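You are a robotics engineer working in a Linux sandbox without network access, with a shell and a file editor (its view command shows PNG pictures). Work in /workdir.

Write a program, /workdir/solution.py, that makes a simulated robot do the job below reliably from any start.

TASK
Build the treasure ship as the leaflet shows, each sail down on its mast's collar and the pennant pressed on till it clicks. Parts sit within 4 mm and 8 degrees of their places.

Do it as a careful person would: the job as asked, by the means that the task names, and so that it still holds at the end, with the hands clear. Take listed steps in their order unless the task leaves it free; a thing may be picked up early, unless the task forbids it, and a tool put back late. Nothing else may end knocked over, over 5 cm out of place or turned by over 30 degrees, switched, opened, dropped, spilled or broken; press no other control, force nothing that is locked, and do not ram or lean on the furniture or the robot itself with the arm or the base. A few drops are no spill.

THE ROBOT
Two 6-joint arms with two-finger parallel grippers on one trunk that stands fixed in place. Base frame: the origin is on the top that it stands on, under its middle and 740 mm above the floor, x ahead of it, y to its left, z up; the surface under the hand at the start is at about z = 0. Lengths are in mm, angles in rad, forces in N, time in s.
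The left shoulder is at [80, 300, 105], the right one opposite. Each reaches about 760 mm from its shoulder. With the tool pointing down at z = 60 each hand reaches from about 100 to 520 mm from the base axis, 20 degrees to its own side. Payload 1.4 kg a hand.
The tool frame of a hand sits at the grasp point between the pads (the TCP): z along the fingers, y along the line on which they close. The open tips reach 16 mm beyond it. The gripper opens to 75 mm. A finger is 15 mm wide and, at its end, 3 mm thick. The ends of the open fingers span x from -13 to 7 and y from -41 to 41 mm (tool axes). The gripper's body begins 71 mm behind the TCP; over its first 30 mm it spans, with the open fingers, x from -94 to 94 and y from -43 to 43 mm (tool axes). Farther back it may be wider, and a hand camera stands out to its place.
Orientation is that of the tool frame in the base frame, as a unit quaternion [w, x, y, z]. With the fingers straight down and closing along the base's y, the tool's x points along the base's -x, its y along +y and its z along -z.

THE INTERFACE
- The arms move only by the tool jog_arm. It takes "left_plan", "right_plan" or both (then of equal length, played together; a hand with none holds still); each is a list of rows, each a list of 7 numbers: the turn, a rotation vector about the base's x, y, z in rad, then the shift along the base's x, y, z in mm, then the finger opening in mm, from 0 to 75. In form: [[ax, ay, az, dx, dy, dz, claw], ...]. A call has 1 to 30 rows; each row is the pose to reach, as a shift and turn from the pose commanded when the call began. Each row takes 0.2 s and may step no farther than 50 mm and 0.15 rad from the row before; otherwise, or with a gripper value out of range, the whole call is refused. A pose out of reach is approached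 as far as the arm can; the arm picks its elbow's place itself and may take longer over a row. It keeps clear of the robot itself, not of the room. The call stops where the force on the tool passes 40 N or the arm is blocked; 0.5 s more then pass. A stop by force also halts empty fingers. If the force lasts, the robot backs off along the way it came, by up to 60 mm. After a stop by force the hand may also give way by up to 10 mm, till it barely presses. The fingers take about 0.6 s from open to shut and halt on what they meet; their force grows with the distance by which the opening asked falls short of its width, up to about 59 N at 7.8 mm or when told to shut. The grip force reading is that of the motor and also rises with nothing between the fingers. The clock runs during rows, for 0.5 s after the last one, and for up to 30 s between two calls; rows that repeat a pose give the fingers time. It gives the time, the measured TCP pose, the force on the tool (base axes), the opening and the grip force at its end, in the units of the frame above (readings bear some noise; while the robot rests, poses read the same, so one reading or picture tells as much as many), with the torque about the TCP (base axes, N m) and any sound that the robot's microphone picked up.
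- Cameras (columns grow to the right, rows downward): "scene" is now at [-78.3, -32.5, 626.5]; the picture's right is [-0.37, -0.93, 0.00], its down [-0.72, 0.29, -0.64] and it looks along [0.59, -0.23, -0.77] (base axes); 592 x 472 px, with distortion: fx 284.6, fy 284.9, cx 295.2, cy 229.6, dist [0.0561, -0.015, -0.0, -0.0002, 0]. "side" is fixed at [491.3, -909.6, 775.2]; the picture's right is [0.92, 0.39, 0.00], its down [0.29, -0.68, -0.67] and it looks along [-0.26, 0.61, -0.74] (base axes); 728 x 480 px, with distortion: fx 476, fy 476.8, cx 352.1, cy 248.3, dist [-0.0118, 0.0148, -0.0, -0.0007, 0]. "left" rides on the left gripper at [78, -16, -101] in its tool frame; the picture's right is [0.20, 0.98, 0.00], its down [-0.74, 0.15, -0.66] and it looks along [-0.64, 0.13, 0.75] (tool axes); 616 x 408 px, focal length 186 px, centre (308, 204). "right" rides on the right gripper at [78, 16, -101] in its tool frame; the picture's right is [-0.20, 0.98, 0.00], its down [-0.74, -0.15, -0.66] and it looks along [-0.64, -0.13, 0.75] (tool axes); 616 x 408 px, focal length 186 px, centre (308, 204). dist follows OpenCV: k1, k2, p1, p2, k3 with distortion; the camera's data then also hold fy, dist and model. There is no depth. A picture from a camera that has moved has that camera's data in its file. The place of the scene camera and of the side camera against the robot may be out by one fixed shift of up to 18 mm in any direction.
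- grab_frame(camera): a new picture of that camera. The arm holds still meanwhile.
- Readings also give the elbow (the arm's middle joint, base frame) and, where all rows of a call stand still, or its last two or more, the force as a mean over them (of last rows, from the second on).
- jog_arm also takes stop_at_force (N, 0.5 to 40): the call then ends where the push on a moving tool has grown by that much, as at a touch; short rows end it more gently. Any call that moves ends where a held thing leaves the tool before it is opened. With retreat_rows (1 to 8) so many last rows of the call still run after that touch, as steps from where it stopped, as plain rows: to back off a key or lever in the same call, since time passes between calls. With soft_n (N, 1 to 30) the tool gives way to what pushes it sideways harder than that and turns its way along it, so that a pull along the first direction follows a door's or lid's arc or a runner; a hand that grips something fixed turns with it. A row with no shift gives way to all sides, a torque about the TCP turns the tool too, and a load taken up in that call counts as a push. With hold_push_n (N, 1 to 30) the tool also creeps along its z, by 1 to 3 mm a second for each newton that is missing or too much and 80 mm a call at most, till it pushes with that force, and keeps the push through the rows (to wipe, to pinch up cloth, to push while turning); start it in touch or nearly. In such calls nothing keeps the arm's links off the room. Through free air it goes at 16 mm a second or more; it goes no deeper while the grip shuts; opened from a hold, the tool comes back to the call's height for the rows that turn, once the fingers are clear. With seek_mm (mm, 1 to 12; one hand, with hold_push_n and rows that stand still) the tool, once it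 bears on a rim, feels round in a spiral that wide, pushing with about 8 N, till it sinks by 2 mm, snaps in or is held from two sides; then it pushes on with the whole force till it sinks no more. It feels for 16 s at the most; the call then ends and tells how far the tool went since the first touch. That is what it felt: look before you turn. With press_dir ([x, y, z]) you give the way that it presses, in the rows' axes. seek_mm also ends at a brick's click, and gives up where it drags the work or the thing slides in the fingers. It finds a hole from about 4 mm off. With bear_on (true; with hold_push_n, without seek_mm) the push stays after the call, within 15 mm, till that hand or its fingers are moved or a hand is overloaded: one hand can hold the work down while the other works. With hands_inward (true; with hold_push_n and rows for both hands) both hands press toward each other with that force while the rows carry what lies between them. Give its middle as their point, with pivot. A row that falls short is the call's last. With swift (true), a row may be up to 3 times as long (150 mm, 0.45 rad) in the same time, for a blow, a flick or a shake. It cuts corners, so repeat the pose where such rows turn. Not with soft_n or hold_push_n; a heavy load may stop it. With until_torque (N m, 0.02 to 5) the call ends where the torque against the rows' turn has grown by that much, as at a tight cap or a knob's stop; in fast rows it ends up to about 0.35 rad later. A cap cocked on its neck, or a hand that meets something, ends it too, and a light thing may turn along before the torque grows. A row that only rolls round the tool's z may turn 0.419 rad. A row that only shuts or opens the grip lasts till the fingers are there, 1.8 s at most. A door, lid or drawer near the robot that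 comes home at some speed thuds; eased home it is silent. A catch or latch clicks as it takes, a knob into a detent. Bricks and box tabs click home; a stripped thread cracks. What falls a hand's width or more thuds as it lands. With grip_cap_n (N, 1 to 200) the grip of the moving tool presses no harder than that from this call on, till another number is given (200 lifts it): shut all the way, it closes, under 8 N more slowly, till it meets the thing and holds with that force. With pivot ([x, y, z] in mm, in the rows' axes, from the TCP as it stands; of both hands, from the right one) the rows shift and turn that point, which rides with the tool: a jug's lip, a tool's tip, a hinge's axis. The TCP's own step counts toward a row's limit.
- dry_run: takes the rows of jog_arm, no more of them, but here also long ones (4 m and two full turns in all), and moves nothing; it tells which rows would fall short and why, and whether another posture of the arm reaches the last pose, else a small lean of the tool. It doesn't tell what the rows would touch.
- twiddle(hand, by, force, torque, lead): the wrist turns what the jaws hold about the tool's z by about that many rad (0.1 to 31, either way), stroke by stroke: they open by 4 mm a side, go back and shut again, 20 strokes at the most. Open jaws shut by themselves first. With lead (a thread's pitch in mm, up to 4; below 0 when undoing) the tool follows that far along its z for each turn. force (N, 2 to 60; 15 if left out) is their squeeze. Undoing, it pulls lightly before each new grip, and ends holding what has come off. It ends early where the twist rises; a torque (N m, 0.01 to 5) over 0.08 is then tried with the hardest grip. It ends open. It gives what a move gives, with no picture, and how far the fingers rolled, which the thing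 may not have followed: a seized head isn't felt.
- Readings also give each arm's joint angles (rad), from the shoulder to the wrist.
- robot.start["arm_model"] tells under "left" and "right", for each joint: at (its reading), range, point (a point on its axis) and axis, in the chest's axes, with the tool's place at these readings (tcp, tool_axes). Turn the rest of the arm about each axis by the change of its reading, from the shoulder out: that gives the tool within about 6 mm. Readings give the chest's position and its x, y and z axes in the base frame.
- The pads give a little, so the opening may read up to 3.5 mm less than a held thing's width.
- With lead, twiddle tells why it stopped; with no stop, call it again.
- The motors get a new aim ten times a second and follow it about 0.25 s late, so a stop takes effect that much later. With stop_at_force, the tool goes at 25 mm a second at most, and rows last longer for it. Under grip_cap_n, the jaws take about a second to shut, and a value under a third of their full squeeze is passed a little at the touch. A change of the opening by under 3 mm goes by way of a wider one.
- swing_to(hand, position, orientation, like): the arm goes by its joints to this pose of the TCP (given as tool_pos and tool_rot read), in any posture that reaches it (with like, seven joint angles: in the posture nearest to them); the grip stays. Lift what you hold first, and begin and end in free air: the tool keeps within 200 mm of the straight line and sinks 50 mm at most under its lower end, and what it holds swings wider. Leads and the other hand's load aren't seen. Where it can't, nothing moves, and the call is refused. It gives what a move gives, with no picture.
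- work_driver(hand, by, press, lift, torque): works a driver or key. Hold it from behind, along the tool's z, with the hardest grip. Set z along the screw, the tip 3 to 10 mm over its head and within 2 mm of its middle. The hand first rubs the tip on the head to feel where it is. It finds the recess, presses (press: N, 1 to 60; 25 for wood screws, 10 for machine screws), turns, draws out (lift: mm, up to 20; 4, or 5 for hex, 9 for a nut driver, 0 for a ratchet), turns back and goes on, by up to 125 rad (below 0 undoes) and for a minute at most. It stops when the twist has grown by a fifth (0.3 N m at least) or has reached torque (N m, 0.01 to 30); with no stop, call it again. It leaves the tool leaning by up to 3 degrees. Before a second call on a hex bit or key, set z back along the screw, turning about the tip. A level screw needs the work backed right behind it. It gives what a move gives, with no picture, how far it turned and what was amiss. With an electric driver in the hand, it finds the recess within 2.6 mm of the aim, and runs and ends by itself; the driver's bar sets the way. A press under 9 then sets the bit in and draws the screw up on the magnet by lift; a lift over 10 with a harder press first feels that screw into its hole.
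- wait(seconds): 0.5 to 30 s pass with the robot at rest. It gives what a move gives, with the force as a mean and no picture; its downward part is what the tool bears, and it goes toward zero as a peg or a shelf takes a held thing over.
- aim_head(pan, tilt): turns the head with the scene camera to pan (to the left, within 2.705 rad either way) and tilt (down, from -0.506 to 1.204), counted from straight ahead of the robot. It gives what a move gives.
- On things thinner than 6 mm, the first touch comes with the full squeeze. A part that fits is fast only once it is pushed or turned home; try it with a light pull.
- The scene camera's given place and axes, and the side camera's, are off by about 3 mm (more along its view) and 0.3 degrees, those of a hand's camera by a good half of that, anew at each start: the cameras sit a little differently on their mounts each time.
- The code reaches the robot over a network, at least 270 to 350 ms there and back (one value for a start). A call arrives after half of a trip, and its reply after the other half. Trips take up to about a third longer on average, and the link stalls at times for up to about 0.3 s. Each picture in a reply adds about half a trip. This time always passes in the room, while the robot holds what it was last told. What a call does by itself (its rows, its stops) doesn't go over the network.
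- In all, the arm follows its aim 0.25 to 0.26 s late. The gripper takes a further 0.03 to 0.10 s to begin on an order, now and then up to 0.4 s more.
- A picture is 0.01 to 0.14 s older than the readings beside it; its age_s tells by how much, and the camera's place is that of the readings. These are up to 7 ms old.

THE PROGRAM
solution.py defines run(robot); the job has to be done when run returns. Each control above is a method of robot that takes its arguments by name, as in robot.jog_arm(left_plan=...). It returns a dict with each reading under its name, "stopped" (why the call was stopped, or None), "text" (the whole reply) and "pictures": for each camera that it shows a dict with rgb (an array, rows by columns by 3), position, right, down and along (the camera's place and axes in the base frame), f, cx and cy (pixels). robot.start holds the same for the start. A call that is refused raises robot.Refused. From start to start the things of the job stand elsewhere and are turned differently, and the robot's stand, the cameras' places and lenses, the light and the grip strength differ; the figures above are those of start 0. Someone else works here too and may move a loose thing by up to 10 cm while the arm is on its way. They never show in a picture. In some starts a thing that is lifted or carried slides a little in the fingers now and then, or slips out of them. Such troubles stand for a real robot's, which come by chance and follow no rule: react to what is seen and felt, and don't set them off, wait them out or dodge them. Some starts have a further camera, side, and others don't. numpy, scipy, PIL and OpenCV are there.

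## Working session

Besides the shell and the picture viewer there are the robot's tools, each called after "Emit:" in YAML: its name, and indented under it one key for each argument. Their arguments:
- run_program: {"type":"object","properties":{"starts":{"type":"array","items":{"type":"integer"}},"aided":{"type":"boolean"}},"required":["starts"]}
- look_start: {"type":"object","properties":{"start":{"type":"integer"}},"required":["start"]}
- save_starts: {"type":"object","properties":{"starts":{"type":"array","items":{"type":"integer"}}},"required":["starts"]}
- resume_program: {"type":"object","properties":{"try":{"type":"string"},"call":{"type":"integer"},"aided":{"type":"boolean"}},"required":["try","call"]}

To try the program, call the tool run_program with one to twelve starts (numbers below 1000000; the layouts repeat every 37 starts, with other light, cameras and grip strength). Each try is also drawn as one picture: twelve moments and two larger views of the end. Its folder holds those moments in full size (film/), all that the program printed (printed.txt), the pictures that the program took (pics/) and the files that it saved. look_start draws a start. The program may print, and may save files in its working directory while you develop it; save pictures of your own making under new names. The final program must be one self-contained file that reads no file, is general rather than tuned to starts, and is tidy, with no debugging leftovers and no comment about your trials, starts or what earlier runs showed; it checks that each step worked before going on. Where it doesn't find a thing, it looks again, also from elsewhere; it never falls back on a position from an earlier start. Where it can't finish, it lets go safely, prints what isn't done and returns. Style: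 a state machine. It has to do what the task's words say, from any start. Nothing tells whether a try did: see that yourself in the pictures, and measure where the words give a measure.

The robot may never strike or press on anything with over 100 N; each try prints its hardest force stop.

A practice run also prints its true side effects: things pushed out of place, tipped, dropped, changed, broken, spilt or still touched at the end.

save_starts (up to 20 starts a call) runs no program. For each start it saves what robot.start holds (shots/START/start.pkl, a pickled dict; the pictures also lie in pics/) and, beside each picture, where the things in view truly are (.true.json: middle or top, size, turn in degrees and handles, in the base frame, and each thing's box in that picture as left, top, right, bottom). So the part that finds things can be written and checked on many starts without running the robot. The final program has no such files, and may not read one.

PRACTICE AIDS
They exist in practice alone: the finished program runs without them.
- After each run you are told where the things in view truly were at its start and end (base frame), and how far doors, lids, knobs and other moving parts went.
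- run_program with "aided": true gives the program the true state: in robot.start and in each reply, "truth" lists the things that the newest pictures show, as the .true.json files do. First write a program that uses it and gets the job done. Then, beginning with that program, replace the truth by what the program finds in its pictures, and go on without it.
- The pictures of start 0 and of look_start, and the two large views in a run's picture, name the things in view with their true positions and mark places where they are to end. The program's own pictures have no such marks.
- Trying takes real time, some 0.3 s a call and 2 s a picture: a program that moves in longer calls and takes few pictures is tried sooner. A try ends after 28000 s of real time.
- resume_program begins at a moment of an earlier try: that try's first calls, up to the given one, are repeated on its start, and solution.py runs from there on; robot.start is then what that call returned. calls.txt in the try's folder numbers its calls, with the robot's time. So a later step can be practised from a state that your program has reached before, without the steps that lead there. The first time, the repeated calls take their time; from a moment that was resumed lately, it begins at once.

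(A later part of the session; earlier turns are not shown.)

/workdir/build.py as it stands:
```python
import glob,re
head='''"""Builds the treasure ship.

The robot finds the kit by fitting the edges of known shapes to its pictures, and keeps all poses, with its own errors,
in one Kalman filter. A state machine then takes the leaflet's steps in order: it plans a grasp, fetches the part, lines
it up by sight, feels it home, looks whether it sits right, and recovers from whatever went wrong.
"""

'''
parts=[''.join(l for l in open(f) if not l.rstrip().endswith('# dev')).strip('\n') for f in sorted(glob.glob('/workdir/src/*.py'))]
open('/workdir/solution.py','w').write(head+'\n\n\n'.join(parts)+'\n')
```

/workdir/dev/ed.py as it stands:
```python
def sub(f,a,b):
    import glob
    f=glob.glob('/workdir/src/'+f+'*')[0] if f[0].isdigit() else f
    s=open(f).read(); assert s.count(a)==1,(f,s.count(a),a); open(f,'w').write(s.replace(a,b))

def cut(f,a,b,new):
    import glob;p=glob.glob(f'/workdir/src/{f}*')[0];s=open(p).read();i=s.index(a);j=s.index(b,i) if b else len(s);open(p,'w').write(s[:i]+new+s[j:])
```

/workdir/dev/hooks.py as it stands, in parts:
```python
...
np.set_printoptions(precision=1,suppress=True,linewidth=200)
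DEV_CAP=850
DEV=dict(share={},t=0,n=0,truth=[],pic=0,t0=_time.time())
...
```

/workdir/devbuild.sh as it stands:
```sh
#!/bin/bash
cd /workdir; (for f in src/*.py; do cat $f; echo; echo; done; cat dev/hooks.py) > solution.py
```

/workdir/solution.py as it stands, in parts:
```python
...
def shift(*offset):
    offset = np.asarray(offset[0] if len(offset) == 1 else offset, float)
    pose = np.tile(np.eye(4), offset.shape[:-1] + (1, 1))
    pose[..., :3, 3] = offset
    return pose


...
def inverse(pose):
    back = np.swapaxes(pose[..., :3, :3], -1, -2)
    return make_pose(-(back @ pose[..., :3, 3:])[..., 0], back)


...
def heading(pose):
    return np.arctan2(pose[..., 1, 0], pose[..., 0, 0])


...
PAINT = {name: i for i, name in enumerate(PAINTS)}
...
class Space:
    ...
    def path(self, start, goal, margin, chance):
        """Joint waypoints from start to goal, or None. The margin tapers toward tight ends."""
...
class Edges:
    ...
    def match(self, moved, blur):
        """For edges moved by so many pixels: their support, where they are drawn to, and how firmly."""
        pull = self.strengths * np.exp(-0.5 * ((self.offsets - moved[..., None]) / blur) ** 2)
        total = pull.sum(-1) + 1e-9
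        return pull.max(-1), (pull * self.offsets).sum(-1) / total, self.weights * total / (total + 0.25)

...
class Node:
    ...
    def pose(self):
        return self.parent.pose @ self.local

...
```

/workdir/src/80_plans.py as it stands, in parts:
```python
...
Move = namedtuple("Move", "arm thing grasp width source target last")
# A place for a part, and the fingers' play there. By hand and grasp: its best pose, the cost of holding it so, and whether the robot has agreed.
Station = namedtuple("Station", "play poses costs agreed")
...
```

```bash
cd /workdir; cat src/90_job.py; cat tmp/g6.py; cat lg
```

```text
# --------------------------------------------------------------------------
# The job, as a state machine: each state does its work and returns the next one.
# --------------------------------------------------------------------------


class Shipwright:
    MOST_SETBACKS, MOST_MOVES, MOST_REVIEWS = 7, 14, 3
    TRUE_TO = 3.5 * DEG

    def __init__(self, robot):
        self.rig, self.hull, self.missing, self.loose = Rig(robot), None, [], []
        self.fitted, self.checked = {}, set()  # By the step's name: the part in its seat, and whether it was seen to be right.
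        self.step, self.seat, self.move, self.setback = None, None, None, None
        self.shunned, self.refuges = [], []  # The grasps, and the places to lay a part down, that have been tried.
        self.setbacks, self.moves, self.reviews = Counter(), Counter(), 0

    def run(self):
        state = self.survey
        while state:
            try:
                note("STATE", state.__name__, self.step and self.step.name)  # dev
                dev_save(self, state)  # dev
                state = state()
            except (Setback, self.rig.robot.Refused) as setback:
                print(f"{state.__name__}: {setback}")
                note("SETBACK", setback)  # dev
                self.setback = setback if isinstance(setback, Setback) else Setback(str(setback))
                self.setbacks[self.step] += self.setback.weight
                hopeless = self.hull is None or self.setbacks[self.step] > self.MOST_SETBACKS + 6
                state = self.finish if hopeless else self.recover

    # The states.

    def survey(self):
        self.missing = survey(self.rig)
        self.hull = next((thing for thing in self.rig.things if thing.kind is HULL), None)
        self.loose = [thing for thing in self.rig.things if thing.kind.vanes or thing.kind in MASTS]
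        return self.choose if self.hull else self.finish

    def gather(self):
        """Before building, bring out a part that no hand would get at past the masts."""
        thing = self.loose[-1]
        self.step = [step for step in STEPS if step.kind is thing.kind][-1]
        self.moves[self.step] += 1
        if thing in self.rig.things and self.moves[self.step] <= 4:
            self.move = plan_early_move(self.rig, thing, self.step, self.hull, self.shunned)
            if self.move:
                dev_move(self.move)  # dev
                return self.fetch
        self.loose.pop()
        return self.choose

    def choose(self):
        if self.loose:
            return self.gather
        step = next((step for step in STEPS if step.name not in self.checked and self.is_open(step)), None)
        if step is not self.step:
            self.step, self.shunned = step, []
        if step is None:
            return self.review
        if step.name in self.fitted:
            return self.check
        parts = [thing for thing in self.rig.things if thing.kind is step.kind and thing not in self.fitted.values()]
        if not parts:
            return self.search
        self.moves[step] += 1
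        self.seat = self.bearer(step).pose @ shift(step.seat)
        self.move = plan_move(self.rig, parts, step, self.seat, self.shunned)
        dev_move(self.move)  # dev
        return self.fetch

    def search(self):
        Search(self.rig, self.missing, fallen=True).run(24)
        if not any(thing.kind is self.step.kind and thing not in self.fitted.values() for thing in self.rig.things):
            raise Setback(f"the {self.step.name} isn't found", weight=4)
        return self.choose

    def fetch(self):
        move = self.move
        self.shunned.append(move.source @ move.grasp)
        take(self.rig, move, LIFT if move.thing.parent is World else self.step.clear + HOVER)
        return self.fit if move.last else self.lay_down

    def lay_down(self):
        lay_down(self.rig, self.move.arm, self.move.target)
        self.shunned = []
        return self.choose

    def fit(self):
        move, bearer = self.move, self.bearer(self.step)
        yaw = heading(inverse(self.seat) @ move.target)
        Fitting(self.rig, move.arm, self.step, self.hull, bearer, yaw).run()
        self.fitted[self.step.name], self.shunned = move.thing, []
        let_go(self.rig, move.arm)
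        return self.check

    def check(self):
        thing = self.fitted[self.step.name]
        if not self.is_seen(thing):
            raise Unseen(thing)
        if not self.is_seated(self.step):
            self.rig.note_seated(thing, thing.parent, shift(self.step.seat) @ turn(2, heading(thing.local)))
            if not self.is_seen(thing, elsewhere=True):
                raise Unseen(thing)
        if not self.is_seated(self.step):
            self.undo(thing)
            raise Setback(f"the {self.step.name} doesn't sit right")
        if not self.is_true(thing):
            return self.trim
        self.checked.add(self.step.name)
        return self.choose

    def trim(self):
        thing = self.fitted[self.step.name]
        self.moves[self.step] += 1
        stroke = plan_stroke(self.rig, thing, self.shunned)
        if stroke:
            self.shunned.append(stroke.axes)
            swing(self.rig, thing, stroke)
            self.shunned = []
        elif self.is_true(thing, 1.8):
            self.checked.add(self.step.name)
        else:
            self.undo(thing)
            raise Setback(f"no hand gets at the {self.step.name} to swing it")
        return self.choose

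    def review(self):
        """Look the ship over from two sides; whatever is in doubt is checked again."""
        self.reviews += 1
        things, seen, used = list(self.fitted.values()), set(), []
        points = np.vstack([apply(thing.pose, thing.shape.skin[::30]) for thing in things + [self.hull]])
        for _ in range(2):
            arm = point_camera(self.rig, points, np.ones(len(points)), 280, used=used)
            seen.update(thing for thing, quality in zip(things, self.rig.look(arm, self.hull, *things)[1:]) if quality >= SEEN)
            used.append(arm.camera.pose[:3, 3])
        doubtful = {step.name for step in STEPS if step.name in self.checked
                    and not (self.fitted[step.name] in seen and self.is_seated(step) and self.is_true(self.fitted[step.name], 1.4))}
        note("doubtful", doubtful)  # dev
        self.checked -= doubtful
        return self.choose if doubtful and self.reviews < self.MOST_REVIEWS else self.finish

    def recover(self):
        """Get the hands clear and empty, and look for whatever went missing."""
        rig, lost = self.rig, self.setback.thing
        holder = next((arm for arm in rig.arms.values() if arm.held), None)
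        if holder:
            self.draw_out(holder)
        for thing, quality in list(rig.landmarks.items()):
            if thing is lost or quality < GONE:
                find_fixture_again(rig, thing)
        if holder and lost in rig.landmarks and self.move.last and self.setbacks[self.step] < 3:
            return self.fit
        if holder:
            self.put_aside(holder)
        if lost and lost not in rig.landmarks and (isinstance(self.setback, Lost) or not self.is_seen(lost)):
            self.seek(lost)
        return self.choose

    def finish(self):
        rig = self.rig
        for arm, action in itertools.product(rig.arms.values(), (self.draw_out, self.put_aside, functools.partial(set_down_here, rig))):
            with contextlib.suppress(Setback, rig.robot.Refused):
                if arm.held:
                    action(arm)
        for arm in rig.arms.values():
            with contextlib.suppress(Setback, rig.robot.Refused):
                rig.park(arm)
        undone = [step.name for step in STEPS if step.name not in self.checked]
        print("Not done: " + ", ".join(undone) if undone else "The ship is built.")
        dev_end(self)  # dev

    # What the states share.

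    def bearer(self, step):
        return self.fitted.get(step.bearer) if step.bearer else self.hull

    def is_open(self, step):
        return self.bearer(step) and self.setbacks[step] <= self.MOST_SETBACKS and self.moves[step] <= self.MOST_MOVES

    def is_seated(self, step):
        local = self.fitted[step.name].local
        return norm(local[:3, 3] - step.seat) < 4 and lean(local) < 7 * DEG

    def is_true(self, thing, leniency=1.0):
        return not thing.kind.vanes or abs(heading(thing.local)) < self.TRUE_TO * leniency

    def is_seen(self, thing, elsewhere=False):
        """Whether a thing is where it should be, as seen from here or else from other places."""
        rig, watched = self.rig, [other for other in (thing.parent, thing) if other in self.rig.things]
        arm = min(rig.arms.values(), key=lambda arm: norm(arm.tool.pose[:3, 3] - thing.middle))
        used = [arm.camera.pose[:3, 3]] * elsewhere
        for _ in range(3):
            if used or norm(arm.tool.pose[:3, 3] - thing.middle) > 200:
                arm = point_camera_at(rig, thing.shape, thing.pose, ignored=[thing], used=used)
            if rig.look(arm, *watched)[-1] >= SEEN:
                return True
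            used.append(arm.camera.pose[:3, 3])
        return False

    def undo(self, thing):
        """Take the step that fitted this part as not done, and those that build on it."""
        for name, other in list(self.fitted.items()):
            if thing in (other, other.parent):
                del self.fitted[name]
                self.checked.discard(name)

    def seek(self, thing):
        """Look for a thing around where it was last known to be."""
        self.undo(thing)
        self.rig.things.remove(thing)
        self.missing.append(thing)
        self.shunned = []
        Search(self.rig, self.missing, fallen=True, around=thing.middle).run(9)

    def draw_out(self, arm):
        """Lift what an arm holds clear of the place where it was to go."""
        step, above = self.step, self.move.target[:3, 3] + LIFT * Z
        if self.move.last:
            above = apply(self.bearer(step).pose, step.seat) + (step.clear + HOVER) * Z
        way = above - arm.held.pose[:3, 3]
        if way[2] > 0 and norm(way[:2]) < 25:
            self.rig.glide(arm, shift(way * Z) @ arm.tool.pose, 6)

    def put_aside(self, arm):
        """Lay down what an arm holds, at a place that hasn't been tried in vain."""
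        pose = place_to_leave(self.rig, arm, self.move.source, self.refuges)
        self.refuges.append(pose)
        lay_down(self.rig, arm, pose)
        self.refuges = []


def run(robot):
    robot = Spy(robot)  # dev
    Shipwright(robot).run()
from st import *
def gg(arm,pose,o): 
    return min(ball_gaps(carried(forward(arm.side,arm.aim_for(p)),hand_balls(arm.side,o)),GUARDED_BALLS).min() for p in (pose,shift(0,0,18)@pose,shift(0,0,35)@pose,pose@shift(0,0,-25)))
for run,name in (('033_161','starboard barrel'),('033_198','starboard barrel'),('027_78','pennant')):
    n=max(int(f[:-4]) for f in os.listdir('/workdir/runs/'+run.replace('_','_start')+'/states'))
    if name=='pennant': n=505
    job,rig=state(run,n);s=[s for s in STEPS if s.name==name][0]
    th=[t for t in rig.things if t.kind is s.kind and t.parent is World][0];t=time.process_time()
    p=Planner(rig,th,s,seat_of(s,job.hull),[]);print(run,time.process_time()-t)
    for st in p.starts+p.awkward_starts()[:2]:
      for i in np.argsort(st.costs.ravel())[:10 if st is p.starts[0] else 4:2]:
        h,g=np.unravel_index(i,st.costs.shape);tool=st.poses[h,g]@p.grasps.poses[g]
        print(p.arms[h].side,st.play,round(st.costs[h,g],1),tool[:3,3].round(),tool[:3,2].round(2),round(gg(p.arms[h],tool,opening_for(p.grasps.widths[g],st.play)),1))
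#!/bin/bash
# lg RUN_START from to [pattern]
d=runs/${1%_*}_start${1#*_}
awk -F/ -v a=$2 -v b=$3 '$1>=a && $1<=b' /workdir/$d/log.txt | grep -v "stops so far" | grep -E "${4:-.}" | sed 's/rigging tray/rig/; s/cargo tray/cargo/; s/  */ /g' | cut -c1-${W:-190}
```

```bash
cd /workdir; ./devbuild.sh; sed -i 's/^DEV_CAP=850/DEV_CAP=200/' solution.py; python -c "import solution"
```

```text
(no output)
```

Emit:
run_program:
  starts: [161,198]
  aided: true

```text
start 161: the program ran to its end; ended at 616 s after 202 calls; force stops 0; side effects: none; picture: runs/034_start161/film.png
truly, at the start (base frame, mm): ship hull middle [232.0, 23.0, 29.0], turned -117.0 degrees; short mast middle [425.0, -198.0, 81.0], turned -89.0 degrees; small sail middle [315.0, -468.0, 37.0], turned 77.0 degrees; tall mast middle [427.0, -268.0, 108.0], turned -89.0 degrees; large sail middle [347.0, -232.0, 58.0], turned -89.0 degrees; short mast middle [428.0, -338.0, 81.0], turned -89.0 degrees; small sail middle [57.0, -111.0, 37.0], turned 26.0 degrees; ship cabin middle [388.0, -51.0, 14.0], turned 129.0 degrees; cabin roof middle [157.0, 404.0, 13.0], turned -178.0 degrees; treasure chest middle [388.0, 51.0, 15.0], turned 51.0 degrees; barrel middle [63.0, 177.0, 15.0], turned -159.0 degrees; barrel middle [305.0, 265.0, 23.0], turned -127.0 degrees; rudder middle [395.0, 383.0, 36.0], turned -90.0 degrees; masthead pennant middle [307.0, -195.0, 21.0], turned -114.0 degrees; ship rigging tray middle [342.0, -269.0, 13.0], turned -89.0 degrees; ship cargo tray middle [325.0, 325.0, 12.0], turned -90.0 degrees
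truly, at the end (base frame, mm): ship hull middle [232.0, 23.0, 29.0], turned -117.0 degrees; short mast middle [425.0, -198.0, 81.0], turned -89.0 degrees; small sail middle [315.0, -468.0, 37.0], turned 77.0 degrees; tall mast middle [427.0, -268.0, 108.0], turned -89.0 degrees; large sail middle [347.0, -232.0, 58.0], turned -89.0 degrees; short mast middle [428.0, -338.0, 81.0], turned -89.0 degrees; small sail middle [57.0, -111.0, 37.0], turned 26.0 degrees; ship cabin middle [263.0, 84.0, 54.0], turned 63.0 degrees; cabin roof middle [157.0, 404.0, 13.0], turned -178.0 degrees; treasure chest middle [238.0, 35.0, 45.0], turned -118.0 degrees; barrel middle [189.0, -16.0, 45.0], turned 100.0 degrees; barrel middle [225.0, -34.0, 45.0], turned -34.0 degrees; rudder middle [395.0, 383.0, 36.0], turned -90.0 degrees; masthead pennant middle [307.0, -195.0, 21.0], turned -114.0 degrees; ship cargo tray middle [325.0, 325.0, 12.0], turned -90.0 degrees; treasure ship leaflet middle [594.0, 15.0, 133.0], turned -89.0 degrees
cut off: cap

start 198: the program ran to its end; ended at 580 s after 203 calls; force stops 0; side effects: ship roof is still touched; picture: runs/034_start198/film.png
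truly, at the start (base frame, mm): ship hull middle [232.0, 23.0, 29.0], turned -117.0 degrees; short mast middle [425.0, -198.0, 81.0], turned -89.0 degrees; small sail middle [315.0, -468.0, 37.0], turned 77.0 degrees; tall mast middle [427.0, -268.0, 108.0], turned -89.0 degrees; large sail middle [347.0, -232.0, 58.0], turned -89.0 degrees; short mast middle [428.0, -338.0, 81.0], turned -89.0 degrees; small sail middle [57.0, -111.0, 37.0], turned 26.0 degrees; ship cabin middle [388.0, -51.0, 14.0], turned 129.0 degrees; cabin roof middle [157.0, 404.0, 13.0], turned -178.0 degrees; treasure chest middle [388.0, 51.0, 15.0], turned 51.0 degrees; barrel middle [63.0, 177.0, 15.0], turned -159.0 degrees; barrel middle [305.0, 265.0, 23.0], turned -127.0 degrees; rudder middle [395.0, 383.0, 36.0], turned -90.0 degrees; masthead pennant middle [307.0, -195.0, 21.0], turned -114.0 degrees; ship rigging tray middle [342.0, -269.0, 13.0], turned -89.0 degrees; ship cargo tray middle [325.0, 325.0, 12.0], turned -90.0 degrees
truly, at the end (base frame, mm): ship hull middle [232.0, 23.0, 29.0], turned -117.0 degrees; short mast middle [425.0, -198.0, 81.0], turned -89.0 degrees; small sail middle [315.0, -468.0, 37.0], turned 77.0 degrees; tall mast middle [427.0, -268.0, 108.0], turned -89.0 degrees; large sail middle [347.0, -232.0, 58.0], turned -89.0 degrees; short mast middle [428.0, -338.0, 81.0], turned -89.0 degrees; small sail middle [57.0, -111.0, 37.0], turned 26.0 degrees; ship cabin middle [263.0, 84.0, 54.0], turned 63.0 degrees; cabin roof middle [264.0, 84.0, 86.0], turned 62.0 degrees; treasure chest middle [238.0, 35.0, 45.0], turned -117.0 degrees; barrel middle [190.0, -16.0, 45.0], turned 100.0 degrees; barrel middle [225.0, -35.0, 45.0], turned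 -79.0 degrees; rudder middle [395.0, 383.0, 36.0], turned -90.0 degrees; masthead pennant middle [307.0, -195.0, 21.0], turned -114.0 degrees; ship cargo tray middle [325.0, 325.0, 12.0], turned -90.0 degrees; treasure ship leaflet middle [594.0, 15.0, 133.0], turned -89.0 degrees
cut off: cap
```

```bash
cd /workdir; ./lg 034_161 0 200 "STATE|SETBACK|chain|MOVE|move|grasp|dry" | head -70; echo; ./lg 034_198 0 200 "STATE|SETBACK|chain|MOVE|move|grasp|dry" | head -70
```

```text
0/0 STATE survey None
87/359 STATE choose None
87/359 STATE gather None
87/359 STATE choose fore sail
87/359 STATE gather fore sail
87/359 STATE choose fore sail
87/359 STATE gather fore sail
87/359 STATE choose fore mast
87/359 STATE gather fore mast
87/359 STATE choose fore mast
87/359 STATE gather fore mast
87/359 STATE choose tall mast
87/359 STATE gather tall mast
87/359 STATE choose large sail
87/359 STATE gather large sail
87/359 STATE choose pennant
87/359 chain 6.96 1
87/359 ===== move barrel left w 20 at [-1.5 0. 32. ] [ 0. 0. -1.] pitch [0, 0] from [307. 263. 8.] LAST [226. -36. 30.] 33
87/359 STATE fetch port barrel
97/398 grasp [-0.5 0.3 -0.5] 18.7 20
100/400 STATE fit port barrel
113/429 STATE check port barrel
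114/429 STATE choose port barrel
119/450 chain 15.07 1
119/450 ===== move barrel left w 20 at [ 7.1 0. 33.8] [-0.3 0. -1. ] pitch [15, 15] from [ 65. 175. 0.] LAST [191. -18. 30.] -177
119/450 STATE fetch starboard barrel
128/470 grasp [-0.1 -0.2 -0.3] 18.8 20
131/473 STATE fit starboard barrel
146/505 STATE check starboard barrel
147/505 STATE choose starboard barrel
147/505 chain 7.51 1
147/505 ===== move chest left w 40 at [-1.5 0. 29. ] [ 0. 0. -1.] pitch [0, 0] from [392. 48. -0.] LAST [240. 34. 30.] -117
147/505 STATE fetch chest
157/530 grasp [-0.1 -0.8 -0.1] 39.5 40
160/532 STATE fit chest
171/559 STATE check chest
172/559 STATE choose chest
172/559 chain 7.45 1
172/559 ===== move cabin left w 52 at [ 4. 0. 25.3] [-0.3 0. -1. ] pitch [15, 15] from [391. -52. -0.] LAST [265. 82. 40.] 63
172/559 STATE fetch cabin
185/585 grasp [ 0.5 -0.5 -0.8] 51.5 52
188/588 STATE fit cabin

0/0 STATE survey None
76/289 STATE choose None
76/289 STATE gather None
76/289 STATE choose fore sail
76/289 STATE gather fore sail
76/289 STATE choose large sail
76/289 STATE gather large sail
76/289 STATE choose pennant
76/289 STATE gather pennant
76/289 STATE choose fore mast
76/289 STATE gather fore mast
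76/289 STATE choose tall mast
76/289 STATE gather tall mast
76/289 STATE choose fore mast
76/289 STATE gather fore mast
76/289 STATE choose fore sail
76/289 chain 6.96 1
76/289 ===== move barrel left w 20 at [-1.5 0. 32. ] [ 0. 0. -1.] pitch [0, 0] from [308. 262. 8.] LAST [227. -37. 30.] 33
76/289 STATE fetch port barrel
85/328 grasp [-1.2 0.1 0.3] 18.6 20
88/331 STATE fit port barrel
99/356 STATE check port barrel
100/356 STATE choose port barrel
105/376 chain 14.32 1
105/376 ===== move barrel left w 20 at [ 7.1 0. 33.8] [-0.3 0. -1. ] pitch [15, 15] from [ 66. 174. 0.] LAST [192. -19. 30.] -177
105/376 STATE fetch starboard barrel
114/396 grasp [-0.6 0.4 -0.3] 18.7 20
117/399 STATE fit starboard barrel
132/432 STATE check starboard barrel
133/432 STATE choose starboard barrel
133/432 chain 7.5 1
133/432 ===== move chest left w 40 at [-1.5 0. 29. ] [ 0. 0. -1.] pitch [1, 0] from [391. 47. -0.] LAST [241. 33. 30.] -117
133/432 STATE fetch chest
143/458 grasp [ 0.1 0.9 -0.2] 39.5 40
146/461 STATE fit chest
157/488 STATE check chest
158/488 STATE choose chest
158/488 chain 7.41 1
158/488 ===== move cabin left w 52 at [-4. 0. 25.3] [ 0.3 0. -1. ] pitch [16, 15] from [391. -54. 0.] LAST [266. 81. 40.] -117
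158/488 STATE fetch cabin
167/508 grasp [-0.7 -0.3 0.2] 51.5 52
170/511 STATE fit cabin
181/536 STATE check cabin
182/536 STATE choose cabin
185/545 chain 8.84 1
185/545 ===== move roof left w 48 at [ 0. -1.5 21. ] [ 0. 0. -1.] pitch [0, 0] from [158. 402. 0.] LAST [266. 82. 61.] -117
185/545 STATE fetch roof
194/562 grasp [ 0. -0.1 -0.2] 47.2 48
197/566 STATE fit roof
```

```bash
cd /workdir; python - <<'E'
import sys; sys.path.insert(0,'dev')
from ed import *
sub('80',"# A place for a part, and the fingers' play there. By hand and grasp: its best pose, the cost of holding it so, and whether the robot has agreed.","# A place for a part: the fingers' play there and, by hand and grasp, its best pose, its cost, and whether the robot has agreed.")
E
python build.py; python -c "import solution"; grep -nE "note\(|DEV|dev_|# dev|Spy|open\(" solution.py | head; wc -l solution.py; awk '{ if (length($0)>140) print FILENAME": "FNR": "length($0) }' solution.py; cp -r src old/src_035; cp solution.py old/solution_035.py
python - <<'E'
used=set(range(37))|{39,41,45,46,47,53,55,58,65,66,67,68,83,91,93,94,111,118,123,156,158,159,166,169,183,198,218,235}|set(range(71,82))|set(range(85,90))|set(range(96,100))|set(range(149,155))|set(range(161,165))|set(range(174,178))|{179,180,181}
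import os,re,collections
c=collections.defaultdict(list)
for d in sorted(os.listdir('/workdir/runs')):
    m=re.match(r'(\d+)_start(\d+)',d)
    if m: c[int(m[2])%37].append(int(m[1])); used.add(int(m[2]))
print({k:c[k][-2:] for k in range(37)})
print(sorted(used)[-30:])
E
```

```text
2484:        step = next((step for step in STEPS if step.name not in self.checked and self.is_open(step)), None)
2603:    def is_open(self, step):
2659 solution.py
solution.py: 628: 145
solution.py: 966: 146
solution.py: 1796: 152
{0: [24, 27], 1: [24, 28], 2: [24, 28], 3: [24, 28], 4: [27, 28], 5: [24, 28], 6: [24, 28], 7: [24, 27], 8: [21, 29], 9: [19, 27], 10: [21, 29], 11: [31, 32], 12: [27, 31], 13: [34, 34], 14: [24, 29], 15: [24, 29], 16: [21, 29], 17: [27], 18: [21, 29], 19: [27], 20: [13, 27], 21: [21, 29], 22: [26, 27], 23: [27], 24: [27], 25: [27], 26: [28], 27: [28], 28: [21, 29], 29: [21, 29], 30: [21], 31: [19, 28], 32: [17, 28], 33: [28, 29], 34: [19, 21], 35: [19, 28], 36: [19, 21]}
[99, 111, 118, 123, 149, 150, 151, 152, 153, 154, 156, 158, 159, 161, 162, 163, 164, 166, 169, 174, 175, 176, 177, 179, 180, 181, 183, 198, 218, 235]
```

```bash
cd /workdir; sed -n '628p;966p;1796p' solution.py
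```

```text
    pinches = [Pinch((0, 0, z), turn(2, a * DEG)[:3, 1], 16, abs(a) / 90 + cost) for a in range(-45, 46, 15) for z, cost in ((15, 0), (18.5, 2))]
        self.paints = np.array([np.where(self.open, likeness(view.rgb, np.array(paint)), self.UNDECIDED) for paint in PAINT.values()], np.float32)
    poses = [old] + [shift(pose[:3, 3]) @ turn(2, heading(old)) for pose in poses] + [pose for pose in poses if abs(heading(inverse(old) @ pose)) < 0.7]
```

```bash
cd /workdir; python - <<'E'
import sys; sys.path.insert(0,'dev')
from ed import *
sub('45',"abs(a) / 90 + cost) for a in range(-45, 46, 15) for z, cost in ((15, 0), (18.5, 2))]","abs(a) / 90 + cost)\n               for a in range(-45, 46, 15) for z, cost in ((15, 0), (18.5, 2))]")
sub('50',"self.UNDECIDED) for paint in PAINT.values()], np.float32)","self.UNDECIDED)\n                                for paint in PAINT.values()], np.float32)")
sub('75',"for pose in poses] + [pose for pose in poses if abs(heading(inverse(old) @ pose)) < 0.7]","for pose in poses] + alike")
sub('75',"    poses = [old] + [shift(pose[:3, 3])","    alike = [pose for pose in poses if abs(heading(inverse(old) @ pose)) < 0.7]\n    poses = [old] + [shift(pose[:3, 3])")
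E
python build.py; python -c "import solution"; diff solution.py old/solution_035.py; rm -r old/src_035; cp -r src old/src_035; cp solution.py old/solution_035.py
python -c "
for l in (13,4,30,34,36,7,32,6,17,19,23,24): print(l, l+37*7, end='; ')"
```

```text
628,629c628
<     pinches = [Pinch((0, 0, z), turn(2, a * DEG)[:3, 1], 16, abs(a) / 90 + cost)
<                for a in range(-45, 46, 15) for z, cost in ((15, 0), (18.5, 2))]
---
>     pinches = [Pinch((0, 0, z), turn(2, a * DEG)[:3, 1], 16, abs(a) / 90 + cost) for a in range(-45, 46, 15) for z, cost in ((15, 0), (18.5, 2))]
13 272; 4 263; 30 289; 34 293; 36 295; 7 266; 32 291; 6 265; 17 276; 19 278; 23 282; 24 283; Traceback (most recent call last):
  File "<stdin>", line 4, in <module>
  File "/workdir/dev/ed.py", line 4, in sub
    s=open(f).read(); assert s.count(a)==1,(f,s.count(a),a); open(f,'w').write(s.replace(a,b))
                             ^^^^^^^^^^^^^
AssertionError: ('/workdir/src/50_sight.py', 0, 'self.UNDECIDED) for paint in PAINT.values()], np.float32)')
```

```bash
cd /workdir; grep -l "self.UNDECIDED) for paint" src/*; grep -l "poses = \[old\]" src/*; python - <<'E'
import sys; sys.path.insert(0,'dev')
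from ed import *
sub('52',"self.UNDECIDED) for paint in PAINT.values()], np.float32)","self.UNDECIDED)\n                                for paint in PAINT.values()], np.float32)")
sub('75',"for pose in poses] + [pose for pose in poses if abs(heading(inverse(old) @ pose)) < 0.7]","for pose in poses] + alike")
sub('75',"    poses = [old] + [shift(pose[:3, 3])","    alike = [pose for pose in poses if abs(heading(inverse(old) @ pose)) < 0.7]\n    poses = [old] + [shift(pose[:3, 3])")
E
python build.py; python -c "import solution"; diff solution.py old/solution_035.py; rm -r old/src_035; cp -r src old/src_035; cp solution.py old/solution_035.py
```

```text
src/52_spotting.py
src/75_survey.py
967,968c967
<         self.paints = np.array([np.where(self.open, likeness(view.rgb, np.array(paint)), self.UNDECIDED)
<                                 for paint in PAINT.values()], np.float32)
---
>         self.paints = np.array([np.where(self.open, likeness(view.rgb, np.array(paint)), self.UNDECIDED) for paint in PAINT.values()], np.float32)
1798,1799c1797
<     alike = [pose for pose in poses if abs(heading(inverse(old) @ pose)) < 0.7]
<     poses = [old] + [shift(pose[:3, 3]) @ turn(2, heading(old)) for pose in poses] + alike
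---
>     poses = [old] + [shift(pose[:3, 3]) @ turn(2, heading(old)) for pose in poses] + [pose for pose in poses if abs(heading(inverse(old) @ pose)) < 0.7]
```

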